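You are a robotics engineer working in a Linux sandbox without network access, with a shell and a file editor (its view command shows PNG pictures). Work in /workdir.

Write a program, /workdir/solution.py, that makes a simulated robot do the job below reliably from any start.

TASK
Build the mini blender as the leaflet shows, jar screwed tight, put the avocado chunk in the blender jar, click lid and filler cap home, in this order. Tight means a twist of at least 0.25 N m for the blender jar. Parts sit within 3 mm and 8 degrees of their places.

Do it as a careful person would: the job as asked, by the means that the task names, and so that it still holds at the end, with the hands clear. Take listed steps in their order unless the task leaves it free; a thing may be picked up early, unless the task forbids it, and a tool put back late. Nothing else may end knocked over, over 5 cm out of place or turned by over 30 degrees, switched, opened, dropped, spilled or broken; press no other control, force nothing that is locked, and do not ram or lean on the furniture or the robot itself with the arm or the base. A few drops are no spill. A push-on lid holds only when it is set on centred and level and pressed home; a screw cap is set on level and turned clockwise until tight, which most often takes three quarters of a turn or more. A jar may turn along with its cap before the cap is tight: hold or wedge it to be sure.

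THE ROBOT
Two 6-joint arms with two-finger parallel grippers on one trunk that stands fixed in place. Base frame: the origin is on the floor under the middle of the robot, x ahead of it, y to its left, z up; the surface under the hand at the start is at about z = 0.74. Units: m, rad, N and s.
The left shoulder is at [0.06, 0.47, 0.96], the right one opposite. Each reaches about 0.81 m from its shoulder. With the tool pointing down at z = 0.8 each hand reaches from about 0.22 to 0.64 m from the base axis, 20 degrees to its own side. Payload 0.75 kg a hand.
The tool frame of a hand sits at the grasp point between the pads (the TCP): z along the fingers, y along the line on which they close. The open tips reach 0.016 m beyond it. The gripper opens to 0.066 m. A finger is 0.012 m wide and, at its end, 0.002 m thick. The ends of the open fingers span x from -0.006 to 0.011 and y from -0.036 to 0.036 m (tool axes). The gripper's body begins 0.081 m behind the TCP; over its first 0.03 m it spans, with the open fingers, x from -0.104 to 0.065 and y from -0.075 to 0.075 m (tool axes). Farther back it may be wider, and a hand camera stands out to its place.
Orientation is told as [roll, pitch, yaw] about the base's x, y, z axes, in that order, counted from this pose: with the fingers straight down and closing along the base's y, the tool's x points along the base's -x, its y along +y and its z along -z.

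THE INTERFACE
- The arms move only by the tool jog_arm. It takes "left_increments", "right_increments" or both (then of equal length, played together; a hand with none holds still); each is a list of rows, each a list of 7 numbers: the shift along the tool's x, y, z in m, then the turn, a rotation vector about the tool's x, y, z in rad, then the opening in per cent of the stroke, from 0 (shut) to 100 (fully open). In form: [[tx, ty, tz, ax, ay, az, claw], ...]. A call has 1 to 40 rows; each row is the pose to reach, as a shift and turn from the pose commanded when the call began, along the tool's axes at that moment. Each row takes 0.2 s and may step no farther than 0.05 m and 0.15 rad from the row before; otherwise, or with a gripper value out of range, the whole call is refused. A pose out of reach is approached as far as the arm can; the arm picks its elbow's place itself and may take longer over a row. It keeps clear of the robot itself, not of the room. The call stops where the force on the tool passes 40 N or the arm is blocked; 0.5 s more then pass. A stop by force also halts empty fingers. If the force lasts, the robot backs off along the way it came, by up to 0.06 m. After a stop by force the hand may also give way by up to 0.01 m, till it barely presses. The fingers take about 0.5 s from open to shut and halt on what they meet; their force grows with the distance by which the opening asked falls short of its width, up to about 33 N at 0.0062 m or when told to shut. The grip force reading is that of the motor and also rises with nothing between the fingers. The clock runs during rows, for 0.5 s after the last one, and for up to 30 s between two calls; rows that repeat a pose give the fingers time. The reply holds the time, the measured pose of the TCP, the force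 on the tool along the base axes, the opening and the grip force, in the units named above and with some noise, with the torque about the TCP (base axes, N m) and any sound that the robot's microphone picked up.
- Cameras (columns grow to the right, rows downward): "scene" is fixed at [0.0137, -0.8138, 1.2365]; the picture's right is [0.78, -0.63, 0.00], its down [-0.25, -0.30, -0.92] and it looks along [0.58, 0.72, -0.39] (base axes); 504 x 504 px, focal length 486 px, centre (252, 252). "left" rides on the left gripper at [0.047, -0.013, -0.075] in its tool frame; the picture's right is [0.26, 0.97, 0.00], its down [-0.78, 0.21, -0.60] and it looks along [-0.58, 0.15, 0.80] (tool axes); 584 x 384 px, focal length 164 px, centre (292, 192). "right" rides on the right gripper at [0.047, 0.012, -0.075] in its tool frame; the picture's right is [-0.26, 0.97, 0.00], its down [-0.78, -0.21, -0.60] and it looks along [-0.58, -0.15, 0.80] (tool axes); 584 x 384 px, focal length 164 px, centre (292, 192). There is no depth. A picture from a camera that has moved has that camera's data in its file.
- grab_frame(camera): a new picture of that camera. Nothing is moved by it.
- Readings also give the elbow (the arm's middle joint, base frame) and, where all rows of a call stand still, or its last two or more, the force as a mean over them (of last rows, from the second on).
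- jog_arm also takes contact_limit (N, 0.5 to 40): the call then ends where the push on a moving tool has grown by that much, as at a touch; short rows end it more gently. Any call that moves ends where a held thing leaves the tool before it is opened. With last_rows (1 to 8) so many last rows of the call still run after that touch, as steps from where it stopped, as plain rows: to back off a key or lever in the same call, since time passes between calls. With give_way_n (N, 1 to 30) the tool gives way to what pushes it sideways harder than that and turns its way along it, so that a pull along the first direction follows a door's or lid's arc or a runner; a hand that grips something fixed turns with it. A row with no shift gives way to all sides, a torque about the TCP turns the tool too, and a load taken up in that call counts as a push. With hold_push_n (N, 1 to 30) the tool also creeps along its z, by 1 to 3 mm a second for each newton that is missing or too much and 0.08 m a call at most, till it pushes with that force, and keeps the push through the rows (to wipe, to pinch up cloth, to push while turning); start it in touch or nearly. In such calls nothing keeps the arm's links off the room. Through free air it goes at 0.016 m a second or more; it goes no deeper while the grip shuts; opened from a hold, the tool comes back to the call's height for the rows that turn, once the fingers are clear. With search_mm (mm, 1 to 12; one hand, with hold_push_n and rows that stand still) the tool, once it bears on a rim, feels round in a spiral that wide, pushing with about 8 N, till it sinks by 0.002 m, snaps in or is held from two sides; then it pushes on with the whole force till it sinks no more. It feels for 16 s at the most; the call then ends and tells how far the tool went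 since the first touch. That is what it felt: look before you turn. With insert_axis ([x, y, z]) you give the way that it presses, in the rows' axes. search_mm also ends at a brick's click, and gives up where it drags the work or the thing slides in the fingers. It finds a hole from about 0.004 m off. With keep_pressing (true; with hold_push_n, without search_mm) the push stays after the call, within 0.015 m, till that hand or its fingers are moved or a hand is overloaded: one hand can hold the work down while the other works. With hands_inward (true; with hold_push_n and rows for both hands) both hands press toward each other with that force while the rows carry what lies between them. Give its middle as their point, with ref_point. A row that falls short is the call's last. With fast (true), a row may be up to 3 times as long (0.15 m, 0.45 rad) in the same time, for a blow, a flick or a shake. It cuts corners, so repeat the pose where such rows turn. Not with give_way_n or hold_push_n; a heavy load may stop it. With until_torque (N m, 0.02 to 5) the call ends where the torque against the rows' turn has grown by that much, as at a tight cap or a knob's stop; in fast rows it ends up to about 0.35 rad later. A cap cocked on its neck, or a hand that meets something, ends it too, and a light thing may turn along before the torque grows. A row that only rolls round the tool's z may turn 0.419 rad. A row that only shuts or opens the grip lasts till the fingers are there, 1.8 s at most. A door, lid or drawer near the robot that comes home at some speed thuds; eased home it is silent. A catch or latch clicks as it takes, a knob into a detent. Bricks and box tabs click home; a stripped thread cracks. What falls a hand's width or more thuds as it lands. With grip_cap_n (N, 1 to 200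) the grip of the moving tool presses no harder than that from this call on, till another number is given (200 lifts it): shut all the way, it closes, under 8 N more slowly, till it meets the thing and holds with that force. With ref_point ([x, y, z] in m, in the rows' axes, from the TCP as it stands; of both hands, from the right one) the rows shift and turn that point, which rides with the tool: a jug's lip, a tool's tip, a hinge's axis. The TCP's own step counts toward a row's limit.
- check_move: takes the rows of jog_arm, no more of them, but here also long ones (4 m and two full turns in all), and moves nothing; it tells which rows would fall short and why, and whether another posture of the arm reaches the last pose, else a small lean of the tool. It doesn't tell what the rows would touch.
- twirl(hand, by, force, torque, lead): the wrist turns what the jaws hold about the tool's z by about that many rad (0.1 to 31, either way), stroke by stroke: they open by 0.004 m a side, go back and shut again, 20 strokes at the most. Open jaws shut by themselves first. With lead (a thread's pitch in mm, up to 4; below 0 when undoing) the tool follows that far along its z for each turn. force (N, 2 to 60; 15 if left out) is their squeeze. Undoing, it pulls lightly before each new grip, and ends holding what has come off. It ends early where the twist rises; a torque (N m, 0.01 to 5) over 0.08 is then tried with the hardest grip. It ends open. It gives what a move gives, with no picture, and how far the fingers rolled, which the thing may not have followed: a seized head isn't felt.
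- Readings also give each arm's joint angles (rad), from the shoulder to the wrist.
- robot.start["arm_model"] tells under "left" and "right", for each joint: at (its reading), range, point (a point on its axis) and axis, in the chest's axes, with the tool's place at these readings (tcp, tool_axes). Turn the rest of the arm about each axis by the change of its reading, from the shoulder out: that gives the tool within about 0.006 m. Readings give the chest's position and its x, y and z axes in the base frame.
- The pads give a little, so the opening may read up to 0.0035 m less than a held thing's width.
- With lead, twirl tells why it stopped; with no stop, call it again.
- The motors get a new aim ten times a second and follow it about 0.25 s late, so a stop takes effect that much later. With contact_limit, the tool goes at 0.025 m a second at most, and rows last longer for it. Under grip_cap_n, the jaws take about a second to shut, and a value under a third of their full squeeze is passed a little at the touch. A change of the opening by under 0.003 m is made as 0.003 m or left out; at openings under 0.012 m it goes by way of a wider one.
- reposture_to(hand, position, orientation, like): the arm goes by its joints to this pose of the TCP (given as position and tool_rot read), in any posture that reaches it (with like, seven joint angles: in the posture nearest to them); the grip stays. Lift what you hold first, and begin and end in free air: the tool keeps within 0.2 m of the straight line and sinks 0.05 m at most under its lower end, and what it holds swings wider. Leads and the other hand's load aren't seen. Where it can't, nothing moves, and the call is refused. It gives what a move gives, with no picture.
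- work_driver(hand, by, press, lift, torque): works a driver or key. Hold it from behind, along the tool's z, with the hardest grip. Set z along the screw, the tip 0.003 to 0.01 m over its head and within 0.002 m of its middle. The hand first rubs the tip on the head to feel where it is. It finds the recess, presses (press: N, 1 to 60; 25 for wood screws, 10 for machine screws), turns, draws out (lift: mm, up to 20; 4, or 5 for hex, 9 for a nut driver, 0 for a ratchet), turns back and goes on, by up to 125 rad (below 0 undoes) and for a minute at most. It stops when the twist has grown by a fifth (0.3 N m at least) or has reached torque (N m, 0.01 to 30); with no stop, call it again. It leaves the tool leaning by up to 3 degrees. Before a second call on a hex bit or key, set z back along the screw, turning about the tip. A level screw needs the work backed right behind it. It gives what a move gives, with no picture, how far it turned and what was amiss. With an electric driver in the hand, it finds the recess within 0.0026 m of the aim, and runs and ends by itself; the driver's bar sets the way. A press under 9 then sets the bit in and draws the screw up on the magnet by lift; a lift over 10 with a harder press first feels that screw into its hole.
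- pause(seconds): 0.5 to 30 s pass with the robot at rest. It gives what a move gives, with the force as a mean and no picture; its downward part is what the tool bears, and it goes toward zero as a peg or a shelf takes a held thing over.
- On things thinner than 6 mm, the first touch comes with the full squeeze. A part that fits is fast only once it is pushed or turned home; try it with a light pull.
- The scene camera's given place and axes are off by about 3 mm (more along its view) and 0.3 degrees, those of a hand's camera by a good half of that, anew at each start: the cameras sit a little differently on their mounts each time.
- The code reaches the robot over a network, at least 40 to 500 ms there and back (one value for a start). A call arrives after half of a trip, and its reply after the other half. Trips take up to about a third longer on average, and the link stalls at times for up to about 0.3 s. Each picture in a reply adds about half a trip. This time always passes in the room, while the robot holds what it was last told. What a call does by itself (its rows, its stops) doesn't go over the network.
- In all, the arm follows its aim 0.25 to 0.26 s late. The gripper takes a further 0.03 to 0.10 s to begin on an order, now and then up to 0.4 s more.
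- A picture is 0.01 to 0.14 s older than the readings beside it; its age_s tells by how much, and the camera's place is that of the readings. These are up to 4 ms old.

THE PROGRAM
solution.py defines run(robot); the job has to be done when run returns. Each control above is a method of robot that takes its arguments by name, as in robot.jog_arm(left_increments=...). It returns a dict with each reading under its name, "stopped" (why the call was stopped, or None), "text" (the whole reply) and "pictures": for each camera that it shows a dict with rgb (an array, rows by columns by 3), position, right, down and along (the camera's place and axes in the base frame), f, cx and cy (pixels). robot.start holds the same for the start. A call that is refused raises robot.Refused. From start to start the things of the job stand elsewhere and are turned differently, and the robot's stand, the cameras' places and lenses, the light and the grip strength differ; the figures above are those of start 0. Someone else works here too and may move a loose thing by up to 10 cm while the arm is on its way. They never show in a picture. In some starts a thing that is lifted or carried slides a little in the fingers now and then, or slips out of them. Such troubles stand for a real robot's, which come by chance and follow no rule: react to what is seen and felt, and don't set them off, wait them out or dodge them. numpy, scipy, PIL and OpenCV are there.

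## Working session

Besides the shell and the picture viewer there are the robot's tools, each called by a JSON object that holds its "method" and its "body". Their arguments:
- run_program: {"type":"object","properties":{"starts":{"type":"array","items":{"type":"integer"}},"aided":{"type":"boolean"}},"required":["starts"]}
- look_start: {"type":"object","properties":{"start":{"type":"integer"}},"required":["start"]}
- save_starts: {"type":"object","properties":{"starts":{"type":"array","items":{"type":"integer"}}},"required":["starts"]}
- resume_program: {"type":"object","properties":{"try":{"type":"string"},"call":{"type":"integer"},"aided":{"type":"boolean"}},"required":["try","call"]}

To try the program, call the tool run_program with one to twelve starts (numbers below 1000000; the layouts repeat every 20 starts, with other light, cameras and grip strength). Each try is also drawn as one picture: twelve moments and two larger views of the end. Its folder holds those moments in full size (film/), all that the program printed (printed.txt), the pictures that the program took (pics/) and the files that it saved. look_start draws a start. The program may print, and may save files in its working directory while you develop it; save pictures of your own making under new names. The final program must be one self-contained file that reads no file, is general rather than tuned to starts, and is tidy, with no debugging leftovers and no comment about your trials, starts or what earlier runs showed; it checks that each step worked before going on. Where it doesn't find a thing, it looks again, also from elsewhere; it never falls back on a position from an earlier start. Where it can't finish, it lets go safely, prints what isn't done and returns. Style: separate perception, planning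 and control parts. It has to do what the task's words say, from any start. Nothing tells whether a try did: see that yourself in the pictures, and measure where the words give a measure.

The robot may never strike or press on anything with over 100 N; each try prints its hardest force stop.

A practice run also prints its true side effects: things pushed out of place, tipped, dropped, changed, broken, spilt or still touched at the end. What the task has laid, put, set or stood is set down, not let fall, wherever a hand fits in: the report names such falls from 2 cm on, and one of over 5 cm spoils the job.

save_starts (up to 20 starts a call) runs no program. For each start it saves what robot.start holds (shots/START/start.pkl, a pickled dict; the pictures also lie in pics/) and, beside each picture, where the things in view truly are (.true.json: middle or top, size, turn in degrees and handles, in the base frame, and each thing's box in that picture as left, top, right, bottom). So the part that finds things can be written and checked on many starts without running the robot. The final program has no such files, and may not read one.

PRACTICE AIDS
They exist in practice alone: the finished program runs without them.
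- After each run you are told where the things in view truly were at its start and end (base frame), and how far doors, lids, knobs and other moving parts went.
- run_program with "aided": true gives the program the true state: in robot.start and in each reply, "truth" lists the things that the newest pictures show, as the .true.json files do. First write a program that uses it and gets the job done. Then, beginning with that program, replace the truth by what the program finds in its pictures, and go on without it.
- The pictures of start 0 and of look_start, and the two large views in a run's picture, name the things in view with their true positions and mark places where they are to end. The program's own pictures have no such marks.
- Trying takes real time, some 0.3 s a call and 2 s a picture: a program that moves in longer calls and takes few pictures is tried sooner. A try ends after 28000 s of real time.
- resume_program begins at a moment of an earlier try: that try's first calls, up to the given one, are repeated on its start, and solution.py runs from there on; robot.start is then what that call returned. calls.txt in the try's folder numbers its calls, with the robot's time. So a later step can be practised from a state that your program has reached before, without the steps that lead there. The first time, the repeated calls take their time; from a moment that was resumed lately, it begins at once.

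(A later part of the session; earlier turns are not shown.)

```bash
cd /workdir; cat src/f_plan.py
```

```text
# ======================================================================================
# Planning: grasps and room for the hand
# ======================================================================================

BEST_MERIT = 5.0
TILT_COST = 0.1 / DEG
RAIL_X = 0.165  # a low hand has to keep ahead of the robot's own frame
NEAREST_BASE_X = RAIL_X + 0.203
CLUTTER = 0.06  # how high the hand's body stays over whatever lies behind the trays
STEEPEST_LEAN = 52 * DEG  # of a hand that works near the table


def hand_pose(point, heading, tilt, behind=0.0):
    """The pose that has the point between the fingertips, or that far behind them."""
    axes = tool_axes(heading, tilt)
    return frame(point - axes @ (TIP - behind * UP), axes)


def box_points(*spans):
    """A grid of points through a box, given its spans (mm)."""
    steps = [np.linspace(low, high, int((high - low) / 22) + 2) for low, high in spans]
    return np.reshape(np.meshgrid(*steps), (3, -1)).T * MM


# The fingers' rail, the camera, the bracket behind the hand and the wrist, in the tool's axes.
HAND_BODY = np.vstack([box_points((-28, 28), (-75, 75), (-100, -81)), box_points((30, 66), (-25, 25), (-88, -68)),
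                       box_points((-118, -40), (-28, 28), (-140, -98)), box_points((-30, 30), (-32, 32), (-210, -125))])


def finger_points(width, closed=None):
    """Points spread over the fingers, and over their tips' way to a closed width, in the tool's axes."""
    shares = np.linspace(0, 1, 12)[:, None] ** 1.5
    edges = [((7.7, 2, 16), (25, 36, -50)), ((-1.8, 2, 16), (-26, 22, -52)), ((3, 2, 16), (0, 29, -51))]
    finger = np.vstack([np.add(start, shares * np.subtract(end, start)) for start, end in edges]) * MM
    finger = np.vstack([finger, box_points((-22, 22), (22, 42), (-66, -60))])
    swept = [finger[finger[:, 2] > 0] + (0, passed / 2, 0) for passed in np.linspace(closed or width, width, 4)[:-1]]
    finger = np.vstack([finger + (0, width / 2, 0), *swept])
    return np.vstack([finger, finger * (1, -1, 1)])


def hand_points(width):
    return np.vstack([finger_points(width), HAND_BODY])


def bearing(arm, point):
    """The heading from the arm's shoulder to a point."""
    return np.arctan2(point[1] - arm.chain.shoulder[1], point[0] - arm.chain.shoulder[0])


def distance(arm, point):
    return np.linalg.norm(point[:2] - arm.chain.shoulder[:2])


def headroom(model, pose, hand):
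    """How far a thing at that pose reaches above the fingertips of a hand."""
    return carry(pose, model.corners)[:, 2].max() - carry(hand, TIP)[2] + TIP_HALF_WIDTH * abs(hand[2, 0])


def merits(arm, poses, widths, bench, but, hover=45 * MM):
    """How well poses suit the arm: room for the hand, reach to spare, and a wrist near the middle of its roll."""
    spare = LONGEST_STRETCH - np.array([max(arm.chain.stretch(pose), arm.chain.stretch(raised(pose, hover)))
                                        for pose in poses])
    roll = np.abs([wrap(yaw_of(pose @ frame(axes=FINGERS_DOWN)) - bearing(arm, pose[:3, 3])) for pose in poses])
    fingers, body = (np.array([carry(pose, points) for pose in poses]) for points in (finger_points(*widths), HAND_BODY))
    gap = bench.room(fingers, but).min(1)
    headway = body[..., 2] - np.maximum(bench.tops(body, 15 * MM, but), TRAY_Z + CLUTTER * bench.beyond(body))
    fit = (spare > 4 * MM) & (roll < 155 * DEG) & (gap > 0) & (headway.min(1) > 6 * MM) & (body[..., 0].min(1) > RAIL_X)
    return np.where(fit, 4 * np.minimum(gap / (8 * MM), 1) + np.minimum(spare / (15 * MM), 1) - 0.3 * roll, -np.inf)


def is_handy(arm, pose):
    """Tells whether the arm's wrist is well bent at a pose and on the way up from it."""
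    poses = [pose] + [arm.aloft(raised(pose, lift)) for lift in (0.03, 0.06, 0.1)]
    return all(joints is not None and joints[4] > 0.36 for joints in map(arm.chain.posture, poses))


def outstretched(arm, point, roll=0.0, tilt=0.0):
    """The pose at the point, rolled about the fingers, that leans outward no more than the reach demands."""
    for lean in np.arange(tilt, 60 * DEG, 5 * DEG):
        pose = frame(point, tool_axes(bearing(arm, point), lean) @ turn((0, 0, -roll)))
        if arm.chain.stretch(pose) < LONGEST_STRETCH - 8 * MM and arm.chain.posture(pose) is not None:
            return pose
    return None


def mouth_tilt(arm, mouth):
    """The least tilt at which the fingertips reach a point a little above the jar's mouth."""
    for tilt in np.arange(0, 50) * DEG:
        pose = hand_pose(mouth, bearing(arm, mouth), tilt, -20 * MM)
        if arm.chain.stretch(pose) < LONGEST_STRETCH - 3 * MM:
            return tilt
    return np.inf


class Part:
    """How a thing is taken and fitted (mm).

    It sits at `seat` in the base's frame, on its `host`. Of its `entry`, the first height above the seat is where it
    may first touch, and below the second it has gone in. The fingers come with the `opening` and hold it `tip` above
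    its foot, where it is as wide as `width`. A push fit has a `pad`, the opening and height at which the fingertips
    bear on its top. A keyed part fits only at its own turn.
    """

    squeeze = 200
    closing = 0.0
    reach = 4 * MM  # how far the fingertips pass the point that they hold
    run_in = 0.0  # how far the fingers come in along the thing's axis, once they are down
    slack = 1.8 * MM  # by how much the opening may exceed the width when nothing else is caught

    def __init__(self, model, host, seat, entry, opening, tip, width, pad=None, keyed=False):
        self.model, self.host, self.seat = model, host, np.array(seat) * MM
        self.entry, self.entered = np.array(entry) * MM
        self.opening, self.tip, self.width = opening * MM, tip * MM, width * MM
        self.pad = pad and np.array(pad) * MM
        self.keyed = keyed
        self.spins = np.arange(0, 2 * np.pi - 0.01, model.period if keyed else 15 * DEG)

    @property
    def load(self):
        return self.width - 8 * MM, self.width + 5 * MM

    @property
    def release(self):
        return min(self.width + 10 * MM, STROKE)

    @property
    def pinch(self):
        """The middle of what the pads hold, in the tool's axes."""
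        return TIP - min((self.model.height - self.tip) / 2, 11 * MM) * UP

    def grasps(self, heading, tilt):
        """Poses of the hand in the thing's frame."""
        height = self.tip + self.reach * np.cos(tilt) + TIP_HALF_WIDTH * np.sin(tilt)
        return [hand_pose(height * UP, heading, tilt, self.reach)]

    def settled(self, grip):
        """The thing's pose in the tool's axes once the fingers have centred it."""
        grip = grip.copy()
        grip[1, 3] = 0
        return grip

    def seat_pose(self, bench):
        """Where it is to sit: upright, and in line with its host as that was last seen."""
        base = bench.loose[BASE]
        point = np.r_[carry(base, self.seat)[:2], base[2, 3] + self.seat[2]]
        if self.host is not BASE:
            top = carry(base @ bench.sitting.get(self.host, bench.fitted[self.host]), self.host.height * UP)
            point[:2] = top[:2]
        return upright(*point, yaw_of(base))


class RingPart(Part):
    """A soft ring, held from inside by fingers that spread."""

    closing = 33.5 * MM
    slack = 3 * MM

    @property
    def load(self):
        return self.width - 4 * MM, self.closing - 0.4 * MM

    @property
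    def release(self):
        return self.opening


class JarPart(Part):
    """A jar too wide for the hand, pinched by its slanting wall."""

    SLANT = 4.7 * DEG
    WALL = 34.8 * MM  # the radius of the wall's middle at the rim

    @property
    def load(self):
        return 0.4 * MM, 8 * MM

    @property
    def release(self):
        return 18 * MM

    def grasps(self, heading, tilt):
        depth = (self.model.height - self.tip) / 2
        along = np.array([np.cos(heading), np.sin(heading), 0])
        poses = []
        for side in (1, -1):
            outward = side * np.cross(UP, along)
            if outward[1] < np.cos(50 * DEG):
                point = (self.tip + depth) * UP + (self.WALL - depth * np.tan(self.SLANT)) * outward
                poses.append(frame(point, turn(-side * self.SLANT * along)) @ hand_pose(0, heading, tilt, depth))
        return poses

    def settled(self, grip):
        return grip


class ChunkPart(Part):
    """Soft food, held gently by its long sides."""

    squeeze = 4
    slack = 10 * MM

    @property
    def load(self):
        return 18 * MM, 40 * MM

    def grasps(self, heading, tilt):
        return super().grasps(heading, tilt) if abs(np.cos(heading)) < np.sin(16 * DEG) else []


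class FallenPart(Part):
    """A round thing that has fallen over, pinched across its axis at its `waist` (mm above its foot).

    Let go at a lean of up to `rocking` degrees, it rocks onto its foot; without that, this hold only moves it.
    """

    slack = 4 * MM

    def __init__(self, model, waist, opening, width, rocking=None):
        super().__init__(model, None, (0, 0, 0), (0, 0), opening, waist - 4, width)
        self.waist, self.rocking = waist * MM * UP, rocking and rocking * DEG

    def turns(self, pose):
        """The angles by which to turn it toward upright, each with the hand's tilts that allow it."""
        angles = lean_of(pose) - np.arange(self.rocking, 0, -12 * DEG) if self.rocking else []
        if lean_of(pose) > 160 * DEG:
            angles = np.array([70, 82]) * DEG
        return [(0.0, np.array([0, 10, -10, 20, -20]) * DEG),
                *[(angle, np.arange(angle - STEEPEST_LEAN, STEEPEST_LEAN, 5 * DEG)) for angle in angles]]

    def headings(self, pose):
        """The directions in which its top may be swung up."""
        if lean_of(pose) < 160 * DEG:
            return [np.arctan2(pose[1, 2], pose[0, 2])]
        across = np.arange(0, 360, 20) * DEG
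        return np.arctan2(pose[1, 1], pose[0, 1]) + across[(np.abs(np.cos(across)) > 0.5) | (self.model is not COLLAR)]

    def pinches(self, pose):
        return [carry(pose, self.waist)]

    def rightings(self, pose):
        """Angles to turn it by, each with a pose of the hand to take it and the thing's pose once it is turned."""
        for heading, point, (angle, tilts) in product(self.headings(pose), self.pinches(pose), self.turns(pose)):
            turned = swung(point, angle * np.array([np.sin(heading), -np.cos(heading), 0])) @ pose
            for tilt, (flip, side) in product(tilts, ((0, -1), (np.pi, 1))):
                yield angle, hand_pose(point, heading + flip, side * tilt, self.reach), turned


class FallenJarPart(FallenPart):
    """A jar on its side, pinched by its wall through its mouth."""

    reach = 9 * MM
    run_in = 28 * MM
    load, release = JarPart.load, JarPart.release

    def turns(self, pose):
        return [(angle, tilts[tilts > lean_of(pose) - 50 * DEG]) for angle, tilts in super().turns(pose) if angle]

    def pinches(self, pose):
        across = (JarPart.WALL - MM) * unit(np.cross(UP, pose[:3, 2]))
        return [carry(pose, self.waist) - np.sign(across @ pose[:3, 1]) * across]

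    settled = JarPart.settled


PARTS = [
    Part(COUPLING, BASE, (0, 0, 72), (11, 9), 46, 3.5, 27, pad=(18, 14)),
    Part(KNOB, BASE, (KNOB_SHAFT, 0, 25.7), (9, 5), 46, 3, 28.6, pad=(12, 16.3), keyed=True),
    Part(COLLAR, BASE, (0, 0, 72), (12, 4), 66, 16, 58.1, keyed=True),
    Part(PLATE, COLLAR, (0, 0, 86.5), (21, 3), 32, 8.5, 13.4),
    RingPart(RING, COLLAR, (0, 0, 93), (14, 4), 24, 0.8, 30),
    Part(BEATER, PLATE, (0, 0, 105), (10, 9), 32, 5.5, 12.7, pad=(5, 16)),
]
JAR_PART = JarPart(JAR, COLLAR, (0, 0, 103), (7, 2.9), 24, 88, 2.9)
CHUNK_PART = ChunkPart(AVOCADO, JAR, (0, 0, 121), (87, 0), 52, 9, 28)
TOP_PARTS = [
    Part(LID, JAR, (0, 0, 201), (8, 4.5), 58, 11, 38.9, pad=(54, 9.2)),
    Part(CAP, LID, (0, 0, 217.5), (7.5, 4.5), 48, 10, 28.3, pad=(12, 20)),
]
FALLEN_PARTS = [
    FallenPart(COUPLING, 7, 46, 27, 42), FallenPart(KNOB, 8, 46, 28.6, 38), FallenPart(COLLAR, 21, 66, 58.1, 38),
    FallenPart(PLATE, 3.5, 64, 50, 62), FallenPart(BEATER, 10.5, 28, 12.7, 48), FallenPart(CAP, 13, 48, 28.3, 25),
    FallenPart(JAR, 18, 66, 56), FallenJarPart(JAR, 100, 30, 3.5, 3),
]
TIGHT_SEAT = 98 * MM  # how high the jar's foot is once it is screwed down


def grasp_options(arms, bench, part):
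    """Ways to take a loose thing, best first: their worth, the arm and the hand's pose."""
    pose, options = bench.loose[part.model], []
    if has_fallen(pose):
        raise Awkward("it has fallen over")
    for arm in arms:
        ahead = bearing(arm, pose[:3, 3]) - yaw_of(pose)
        tilts, hands = zip(*[(tilt, pose @ hand) for heading in ahead + np.arange(-150, 151, 10) * DEG
                             for tilt in np.arange(0, 46, 3) * DEG for hand in part.grasps(heading, tilt)])
        slants = np.abs(np.array(hands)[:, 2, 1])  # of the line on which the fingers close
        worths = merits(arm, hands, (part.opening, part.width), bench, [part.model]) - TILT_COST * (tilts + 3 * slants)
        options += [(worth, arm, hand) for worth, hand in zip(worths, hands) if worth > -np.inf]
    return sorted(options, key=lambda option: -option[0])


def plan_fitting(arms, bench, part):
    """The arm, the hand's pose to take the thing and its turn on the seat, such that both ends suit the arm."""
    seat = part.seat_pose(bench)
    but = [part.model, *bench.fitted] + [BASE] * (part.model is not KNOB)
    best, plan = -np.inf, None
    for worth, arm, hand in grasp_options(arms, bench, part):
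        if worth + BEST_MERIT <= best:
            break
        ends = [seat @ upright(0, 0, 0, spin) @ inverse(bench.loose[part.model]) @ hand for spin in part.spins]
        totals = worth + merits(arm, ends, (part.release, part.width), bench, but, part.entry + 25 * MM)
        k = totals.argmax()
        if totals[k] > best and is_handy(arm, hand) and is_handy(arm, ends[k]):
            best, plan = totals[k], (arm, hand, part.spins[k])
    if plan is None:
        raise Awkward("no arm can both take it and fit it")
    return plan


def plan_filling(arms, bench, part, mouth):
    """The arm and the hand's pose to take the chunk, favouring the arm that dips more steeply into the jar."""
    costs = {arm: 2 * TILT_COST * mouth_tilt(arm, mouth) for arm in arms}
    options = sorted(grasp_options(arms, bench, part), key=lambda option: costs[option[1]] - option[0])
    for _, arm, hand in options:
        if costs[arm] < np.inf and is_handy(arm, hand):
            return arm, hand
    raise Awkward("no arm can both take it and reach the jar")


def free_spots(bench, model):
    """The points on each tray that have the most room round them."""
    def room(spot):
        return min([bench.inset(spot)] + [np.linalg.norm(pose[:2, 3] - spot[:2]) - other.radius
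                                          for other, pose in bench.things().items() if other is not model])

    grid = [(x, y, TRAY_Z - TABLE_Z) for x in np.arange(-0.09, 0.05, 0.02) for y in np.arange(-0.075, 0.08, 0.025)]
    spots = [spot for tray in bench.trays for spot in sorted(carry(tray, grid), key=room)[-4:]]
    return [spot for spot in spots if room(spot) > model.radius + 15 * MM]


def setting_options(arms, bench, part):
    """Ways to take a thing, best first: their worth, the arm, the hand's pose, the kind of hold, and its turned pose."""
    model, pose, options = part.model, bench.loose[part.model], []
    if not has_fallen(pose):
        return [(*option, part, pose) for option in grasp_options(arms, bench, part)]
    for arm, kind in product(arms, (kind for kind in FALLEN_PARTS if kind.model is model)):
        ways = list(kind.rightings(pose))
        worths = merits(arm, [way[1] for way in ways], (kind.opening, kind.width), bench, [model]) if ways else []
        options += [(worth + (BEST_MERIT + 2 * angle) * (angle > 0), arm, hand, kind, turned)
                    for worth, (angle, hand, turned) in zip(worths, ways) if worth > -np.inf]
    return sorted(options, key=lambda option: -option[0])


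def plan_setting(arms, bench, part):
    """The arm, the hand's pose and the kind of hold to take a thing, and a pose with room round it to set it down at.

    A thing that still lies on its side there had best point its top toward the robot.
    """
    model, spots = part.model, free_spots(bench, part.model)
    best, plan = -np.inf, None
    for worth, arm, hand, kind, turned in setting_options(arms, bench, part) if spots else []:
        if worth + BEST_MERIT <= best + 1.5:
            break
        footed = model.footed(turned[:3, :3])
        places = [upright(*spot, yaw) @ footed for spot in spots for yaw in np.arange(0, 360, 20) * DEG]
        ends = [place @ inverse(bench.loose[model]) @ hand for place in places]
        totals = worth + merits(arm, ends, (kind.release, kind.width), bench, [model])
        if lean_of(turned) > 70 * DEG:
            totals -= 1 + np.array(places)[:, 0, 2]
        for k in np.argsort(-totals)[:12]:
            clear = bench.room(carry(places[k], model.corners[::3]), [model]).min() > 4 * MM
            if totals[k] > best and clear and is_handy(arm, hand) and is_handy(arm, ends[k]):
                best, plan = totals[k], (arm, hand, kind, places[k])
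    if plan is None:
        raise Setback("no arm can take it")
    return plan


def strain(arms, point):
    """By how much a place for the base is too far for upright work: low for the left arm, high for the right."""
    return max(distance(arms[0], point) - 0.57, distance(arms[1], point) - 0.545)


def work_place(arms, bench):
    """The place that the arms reach best among those to which the base slides freely, or None if it is there."""
    base = bench.loose[BASE]
    outline = BASE.corners[BASE.corners[:, 2] < 13 * MM][::2]

    def leeway(pose):
        points = carry(pose, outline)
        return min(-bench.inset(points).max(), bench.room(points, [BASE, *bench.fitted, *TRAYS]).min() - MM)

    nearest = max(bench.trays[0][0, 3] - TRAY_HALF[0] + 50 * MM, NEAREST_BASE_X)  # the table reaches as far as the tray
    places = [upright(x, base[1, 3] + y, base[2, 3]) for x in nearest + np.arange(0, 0.12, 0.01)
              for y in np.arange(-0.1, 0.1, 0.005)]
    needed = min(leeway(base) - MM, 10 * MM)
    for place in sorted(places, key=lambda place: strain(arms, place[:3, 3])):
        if strain(arms, place[:3, 3]) > strain(arms, base[:3, 3]) - 15 * MM:
            break
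        step = twist_between(base, place)
        if all(leeway(nudged(base, share * step)) >= needed for share in np.linspace(0.1, 1, 10)):
            return place
    return None


def housing_grasp(base, tilt):
    """The hand's pose to hold the base by the housing of its knob."""
    return base @ hand_pose(np.array([-80, 0, 8]) * MM, 0.0, tilt)


def plan_drag(arms, bench, place):
    """The arm and its tilt to draw the base to a place."""
    for tilt in np.arange(15, 60, 5) * DEG:
        poses = [raised(housing_grasp(base, tilt), lift) for base in (bench.loose[BASE], place) for lift in (0, 0.06)]
        arm = min(arms, key=lambda arm: max(arm.chain.stretch(pose) for pose in poses))
        if all(arm.chain.stretch(pose) < LONGEST_STRETCH - 8 * MM for pose in poses):
            return arm, tilt
    raise Setback("no arm reaches the base")


def passing_heights(bench, poses, points, margin):
    """How high the tool has to be at each of the poses for the points in its axes to pass over the things."""
    spots = np.array([carry(pose, points) for pose in poses])
    tops = np.maximum(bench.tops(spots, margin), bench.stray_top)
    return np.array(poses)[:, 2, 3] + (tops - spots[..., 2]).max(1) + 12 * MM
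```

```bash
cd /workdir; cat src/e_scene.py
```

```text
# ======================================================================================
# Perception: the work place
# ======================================================================================

def level_floor(points):
    return np.full(np.shape(points)[:-1], TABLE_Z)


def find_trays(view):
    """Rough poses of the two trays in the picture of the fixed camera."""
    poses = []
    for model, side in zip(TRAYS, (1, -1)):
        found = search([view], model.marks, np.array([0.45, 0.22 * side]), 0.25, level_floor,
                       np.arange(-45, 46, 3) * DEG, 5 * MM, 1)
        if not found:
            raise Setback(f"the {model.name} is not in sight")
        poses.append(found[0][1])
    return poses


def calibrate(arms, pictures, trays, reaches):
    """Fits joint offsets, camera mounts, the robot's stand and the trays' poses to the trays' and fingers' outlines."""
    own = [0.01, 0.008, 0.008, 0.04, 0.04, 0.06] + [2.5 * MM] * 3 + [0.2 * DEG] * 3
    spreads = own * len(arms) + [8 * MM, 8 * MM, 2 * DEG] * len(trays) + [5 * MM, 0.6 * DEG, 0.6 * DEG]

    def chain(values, arm):
        stand = nudged(frame(TABLE_Z * UP), np.r_[0, 0, values[-3:], 0]) @ frame(-TABLE_Z * UP)
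        return arm.chain.adjusted(stand, values[12 * arms.index(arm):][:6])

    def mount(values, arm):
        return nudged(arm.mount, values[12 * arms.index(arm) + 6:][:6])

    def tray_pose(values, k):
        x, y, yaw = values[12 * len(arms) + 3 * k:][:3]
        return nudged(trays[k], np.array([x, y, 0, 0, 0, yaw]))

    def tray_sighting(picture, k):
        return Sighting(picture, TRAYS[k].shape, lambda values: inverse(
            chain(values, picture.arm).pose(picture.joints) @ mount(values, picture.arm)) @ tray_pose(values, k))

    def finger_sighting(picture):
        return Sighting(picture, finger_strokes(picture.width), lambda values: inverse(mount(values, picture.arm)),
                        masked=False, jitter=(0.1 * MM, 0.02 * DEG))

    sightings = [tray_sighting(picture, k) for picture in pictures for k in range(len(trays))]
    for arm in arms:
        sightings += [finger_sighting(picture) for picture in pictures if picture.arm is arm][:3]
    fit = Fit(sightings, spreads, reaches)
    poses = [tray_pose(fit.values, k) for k in range(len(trays))]
    for arm in arms:
        arm.chain, arm.mount = chain(fit.values, arm), mount(fit.values, arm)
    for picture in pictures:
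        picture.hide_hand()
    return poses, fit.support()


class Bench:
    """Where the trays and the things are believed to be: loose ones in the room, fitted ones on the base."""

    def __init__(self, trays):
        self.trays = trays
        self.loose = {}
        self.fitted = {}  # the seats of the things on the base
        self.sitting = {}  # where on its seat each was last seen
        self.lost = set()  # things that are not where they were

    def forget(self, model):
        self.loose.pop(model, None)
        self.lost.discard(model)

    def things(self):
        base = self.loose.get(BASE)
        fitted = {} if base is None else {model: base @ pose for model, pose in self.fitted.items()}
        return {**self.loose, **fitted}

    def placed(self, but=()):
        """The things and the trays with their poses."""
        return [(model, pose) for model, pose in [*self.things().items(), *zip(TRAYS, self.trays)] if model not in but]

    def room(self, points, but=()):
        """How far each of the points is from the things, up to the margin of a solid."""
        gaps = np.full(points.shape[:-1], Solid.MARGIN)
        for model, pose in self.placed(but):
            corners = carry(pose, model.corners)
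            near = np.all((points > corners.min(0) - Solid.MARGIN) & (points < corners.max(0) + Solid.MARGIN), axis=-1)
            local = carry(inverse(pose), points[near])
            gaps[near] = np.min([gaps[near], *[solid.distance(local) for solid in model.body]], axis=0)
        return gaps

    def is_vacant(self, model, pose):
        """Tells whether the thing can be at that pose without being mistaken for another; the ring may be under it."""
        middle = model.middle(pose)
        apart = all(np.linalg.norm((other.middle(place) - middle)[:2])
                    > (10 * MM if other is RING else other.radius + 0.5 * model.radius)
                    for other, place in self.placed([model, *TRAYS]))
        return apart and self.room(middle[None], [model, RING, *TRAYS])[0] > 7 * MM

    def tops(self, points, margin, but=()):
        """How high the things reach within the margin of each point."""
        tops = np.full(points.shape[:-1], TABLE_Z)
        for model, pose in self.placed([*but, *TRAYS]):
            for solid in model.body:
                corners = carry(pose, solid.corners())
                centre, radius = cv2.minEnclosingCircle(np.float32(corners[:, :2] / MM))
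                near = np.linalg.norm(points[..., :2] / MM - centre, axis=-1) < radius + margin / MM
                tops[near] = np.maximum(tops[near], corners[:, 2].max())
        return tops

    @property
    def stray_top(self):
        """How high a small or a lost thing, which might stand anywhere, reaches."""
        strays = [model.height for model in (COLLAR, *self.lost)]
        strays += [pose[2, 3] + model.height for model, pose in self.fitted.items() if BASE in self.lost]
        return TRAY_Z + max(strays)

    def inset(self, points):
        """How far inside the rim of a tray the points lie."""
        points = np.asarray(points)[..., :2]
        return np.max([np.min(TRAY_HALF - np.abs((points - tray[:2, 3]) @ tray[:2, :2]), axis=-1)
                       for tray in self.trays], axis=0)

    def beyond(self, points):
        """Which of the points lie at or behind the far ends of the trays."""
        return points[..., 0] > max(tray[0, 3] for tray in self.trays) + TRAY_HALF[0] - 20 * MM

    def floor(self, points):
        return np.where(self.inset(points) > 0, TRAY_Z, TABLE_Z)

    def standing(self, pose):
        """The pose set upright on what is below it."""
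        return upright(*pose[:2, 3], self.floor(pose[:3, 3]), yaw_of(pose))


WIDE = (12, 8, 4, 2.5, 1.5)
NARROW = (6, 4, 2.5, 1.5)


def measure(model, pose, pictures, reaches=NARROW, propped=False):
    """The pose near the given one that fits the pictures, and the share of the outline that shows there."""
    lift, lean = (4 * MM, 10 * DEG) if propped else (0.7 * MM, 0.3 * DEG)
    shape, spreads = model.shape, (3 * MM, 3 * MM, lift, lean, lean, (8 if model.period else 0.01) * DEG)
    if has_fallen(pose):
        shape, spreads = model.whole_shape, (3 * MM, 3 * MM, 1.2 * MM, 4 * DEG, 4 * DEG, 8 * DEG)

    def moved(values):
        return frame(values[:3]) @ swung(model.middle(pose), values[3:]) @ pose

    fit = Fit([Sighting(picture, shape, lambda values, view=inverse(picture.pose): view @ moved(values))
               for picture in pictures], spreads, reaches)
    return moved(fit.values), fit.support()


def measure_pinched(model, grip, pinch, picture):
    """The pose, in the tool's axes, of a thing that may have sunk in a pinch and swung about it.

    Also gives the share of its outline that shows there, and how far it has sunk.
    """
    view = inverse(picture.arm.mount)

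    def fitted(sink, swing):
        def pose(values):
            return swung(pinch, values[3:] + (0, swing, 0)) @ grip @ frame(values[:3] - sink * UP)

        sighting = Sighting(picture, model.shape, lambda values: view @ pose(values), jitter=(0.1 * MM, 0.02 * DEG))
        fit = Fit([sighting], (MM, MM, 0.3 * MM, 2 * DEG, 2 * DEG, 2 * DEG))
        return fit.support() - 0.015 * sink / MM - 0.004 * abs(swing) / DEG, pose(fit.values), fit.support(), sink

    starts = product(np.arange(0, 13, 3) * MM, np.array([0, 5, -5]) * DEG)
    return max((fitted(*start) for start in starts), key=lambda found: found[0])[1:]


def measure_slide(imprint, picture, pinch, slide, swing_cost):
    """How far a held thing has sunk in the fingers and swung about their pinch, near what was last believed."""
    down = unit(-picture.tool[2, :3] * (1, 0, 1))
    steps = np.array([(sink, swing) for sink in np.arange(-6, 9.1, 0.5) for swing in range(-12, 13)])
    slides = slide + steps * (MM, DEG)
    motions = [frame(sink * down) @ swung(pinch, (0, swing, 0)) for sink, swing in slides]
    best = np.argmax(imprint.likeness(picture, motions) - np.abs(steps) @ (0.008, swing_cost))
    return slides[best], motions[best]


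def measure_stack(bench, model, pictures, play=(0.8 * MM, 0.3 * MM, 0.3 * DEG), reaches=NARROW):
    """Fits the base and a thing that sits on it with some play.

    Gives the base's pose, the thing's pose on it, the share of all outlines that shows, and that of the thing's.
    """
    base, poses = bench.standing(bench.loose[BASE]), {BASE: np.eye(4), **bench.fitted}
    shift, lift, lean = play

    def own_pose(member, values):
        return nudged(poses[member], values[6:]) if member is model and member is not BASE else poses[member]

    def sighting(picture, member):
        view, back = inverse(picture.pose), inverse(poses[member])
        screens = [Screen(solid, back @ pose) for other, pose in poses.items() if other is not member
                   for solid in other.opaque]
        return Sighting(picture, member.shape, lambda values: view @ nudged(base, values[:6]) @ own_pose(member, values),
                        screens)

    own = [sighting(picture, model) for picture in pictures]
    others = [sighting(picture, member) for picture in pictures for member in (BASE, COLLAR)
              if member in poses and member is not model]
    spreads = [2.5 * MM, 2.5 * MM, MM, 0.2 * DEG, 0.2 * DEG, 1.5 * DEG]
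    fit = Fit(own + others, spreads + [shift, shift, lift, lean, lean, (5 if model.period else 0.01) * DEG], reaches)
    return nudged(base, fit.values[:6]), own_pose(model, fit.values), fit.support(), fit.support(own)


def disc_colours(picture, centre, radius):
    """The colours that show on a level disc."""
    steps = np.linspace(-radius, radius, 15)
    offsets = np.array([(x, y, 0) for x in steps for y in steps if np.hypot(x, y) <= radius])
    colours, shown = picture.plan(centre + offsets)
    return colours[shown]


def greenness(colours):
    return np.sum(colours[:, 1] - colours[:, 2] > 0.2 * colours[:, 1] + 5) / max(len(colours), 75)


def gleams(picture, centre, radius):
    """Tells whether most of a level disc is bright, as bare metal is."""
    bright = 0.5 * np.percentile(picture.rgb.mean(2)[picture.clear > 0], 75)
    colours = disc_colours(picture, centre, radius)
    return np.sum(colours.mean(1) > bright) > len(colours) / 2


def evidence(shape, pose, pictures, slack=1.5):
    return sum(Sighting(picture, shape, None).evidence(inverse(picture.pose) @ pose, slack) for picture in pictures)


def best_turn(shape, pose, pictures, yaws):
    """The pose turned about the thing's axis so that the most of its outline shows."""
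    return max((pose @ upright(0, 0, 0, yaw) for yaw in yaws), key=lambda turned: evidence(shape, turned, pictures))


def candidates(bench, model, pictures, centre, radius):
    """Poses near the centre, clear of the other things, at which the thing may stand; best first, with their support."""
    found = []
    for _, pose in search(pictures, model.marks, centre, radius, bench.floor, model.yaws, count=6):
        if bench.is_vacant(model, pose):
            near = sorted(pictures, key=lambda picture: np.linalg.norm(picture.pose[:3, 3] - pose[:3, 3]))[:6]
            pose, support = measure(model, pose, near)
            if model in (COLLAR, KNOB) and support > 0.7 * model.sure:
                pose, support = measure(model, best_turn(model.shape, pose, near, model.yaws), near)
            found.append((pose, support))
    return sorted(found, key=lambda candidate: -candidate[1])


def guesses(bench, model, pictures, centre, radius):
    """Rough poses near the centre at which the thing may stand or lie."""
    poses = [pose for pose, _ in candidates(bench, model, pictures, centre, radius)[:3]]
    cell = max(MM, 0.05 * model.radius)
    for fall in model.falls:
        marks = trace(model.whole_shape, fall, 5 * cell)
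        places = search(pictures, marks, centre, radius, bench.floor, np.arange(0, 360, 12) * DEG, cell, 12)
        places = [place for _, place in places if bench.is_vacant(model, place @ fall)][:1 + int(radius / 0.04)]
        flips = (0, np.pi) if lean_of(fall) < 100 * DEG and model is not JAR else (0,)
        poses += [place @ upright(0, 0, 0, flip) @ fall for place, flip in product(places, flips)]
    return poses


def prop(model, pose, support, pictures):
    """The pose and support of a thing that may stand on something low, or lean on it."""
    free, free_support = measure(model, pose, pictures, WIDE, propped=True)
    lift = model.middle(free)[2] - model.middle(pose)[2]
    likely = -MM < lift < 14 * MM and (lift > 3 * MM or lean_of(free) > 6 * DEG) and not has_fallen(free)
    return (free, free_support) if likely and free_support > support + 0.1 else (pose, support)


def sift(model, poses, pictures):
    """Those of the guessed poses that fit the pictures fairly, measured and with their support; the likeliest first."""
    found = []
    for pose in poses:
        pose, support = measure(model, pose, pictures)
        if model in (COUPLING, KNOB, COLLAR) and support > 0.3:
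            pose = best_turn(model.whole_shape, pose, pictures, np.arange(0, model.period or 60 * DEG, 10 * DEG))
            pose, support = measure(model, pose, pictures)
        if support > 0.5 * model.sure and len(pictures) > 1 and not has_fallen(pose) and model is not BASE:
            pose, support = prop(model, pose, support, pictures)
        if support > 0.7 * model.sure_at(pose):
            found.append((evidence(model.whole_shape, pose, pictures, 0.8) * (1 if has_fallen(pose) else 1.25),
                          pose, support))
    return [entry[1:] for entry in sorted(found, key=lambda entry: -entry[0])]
```

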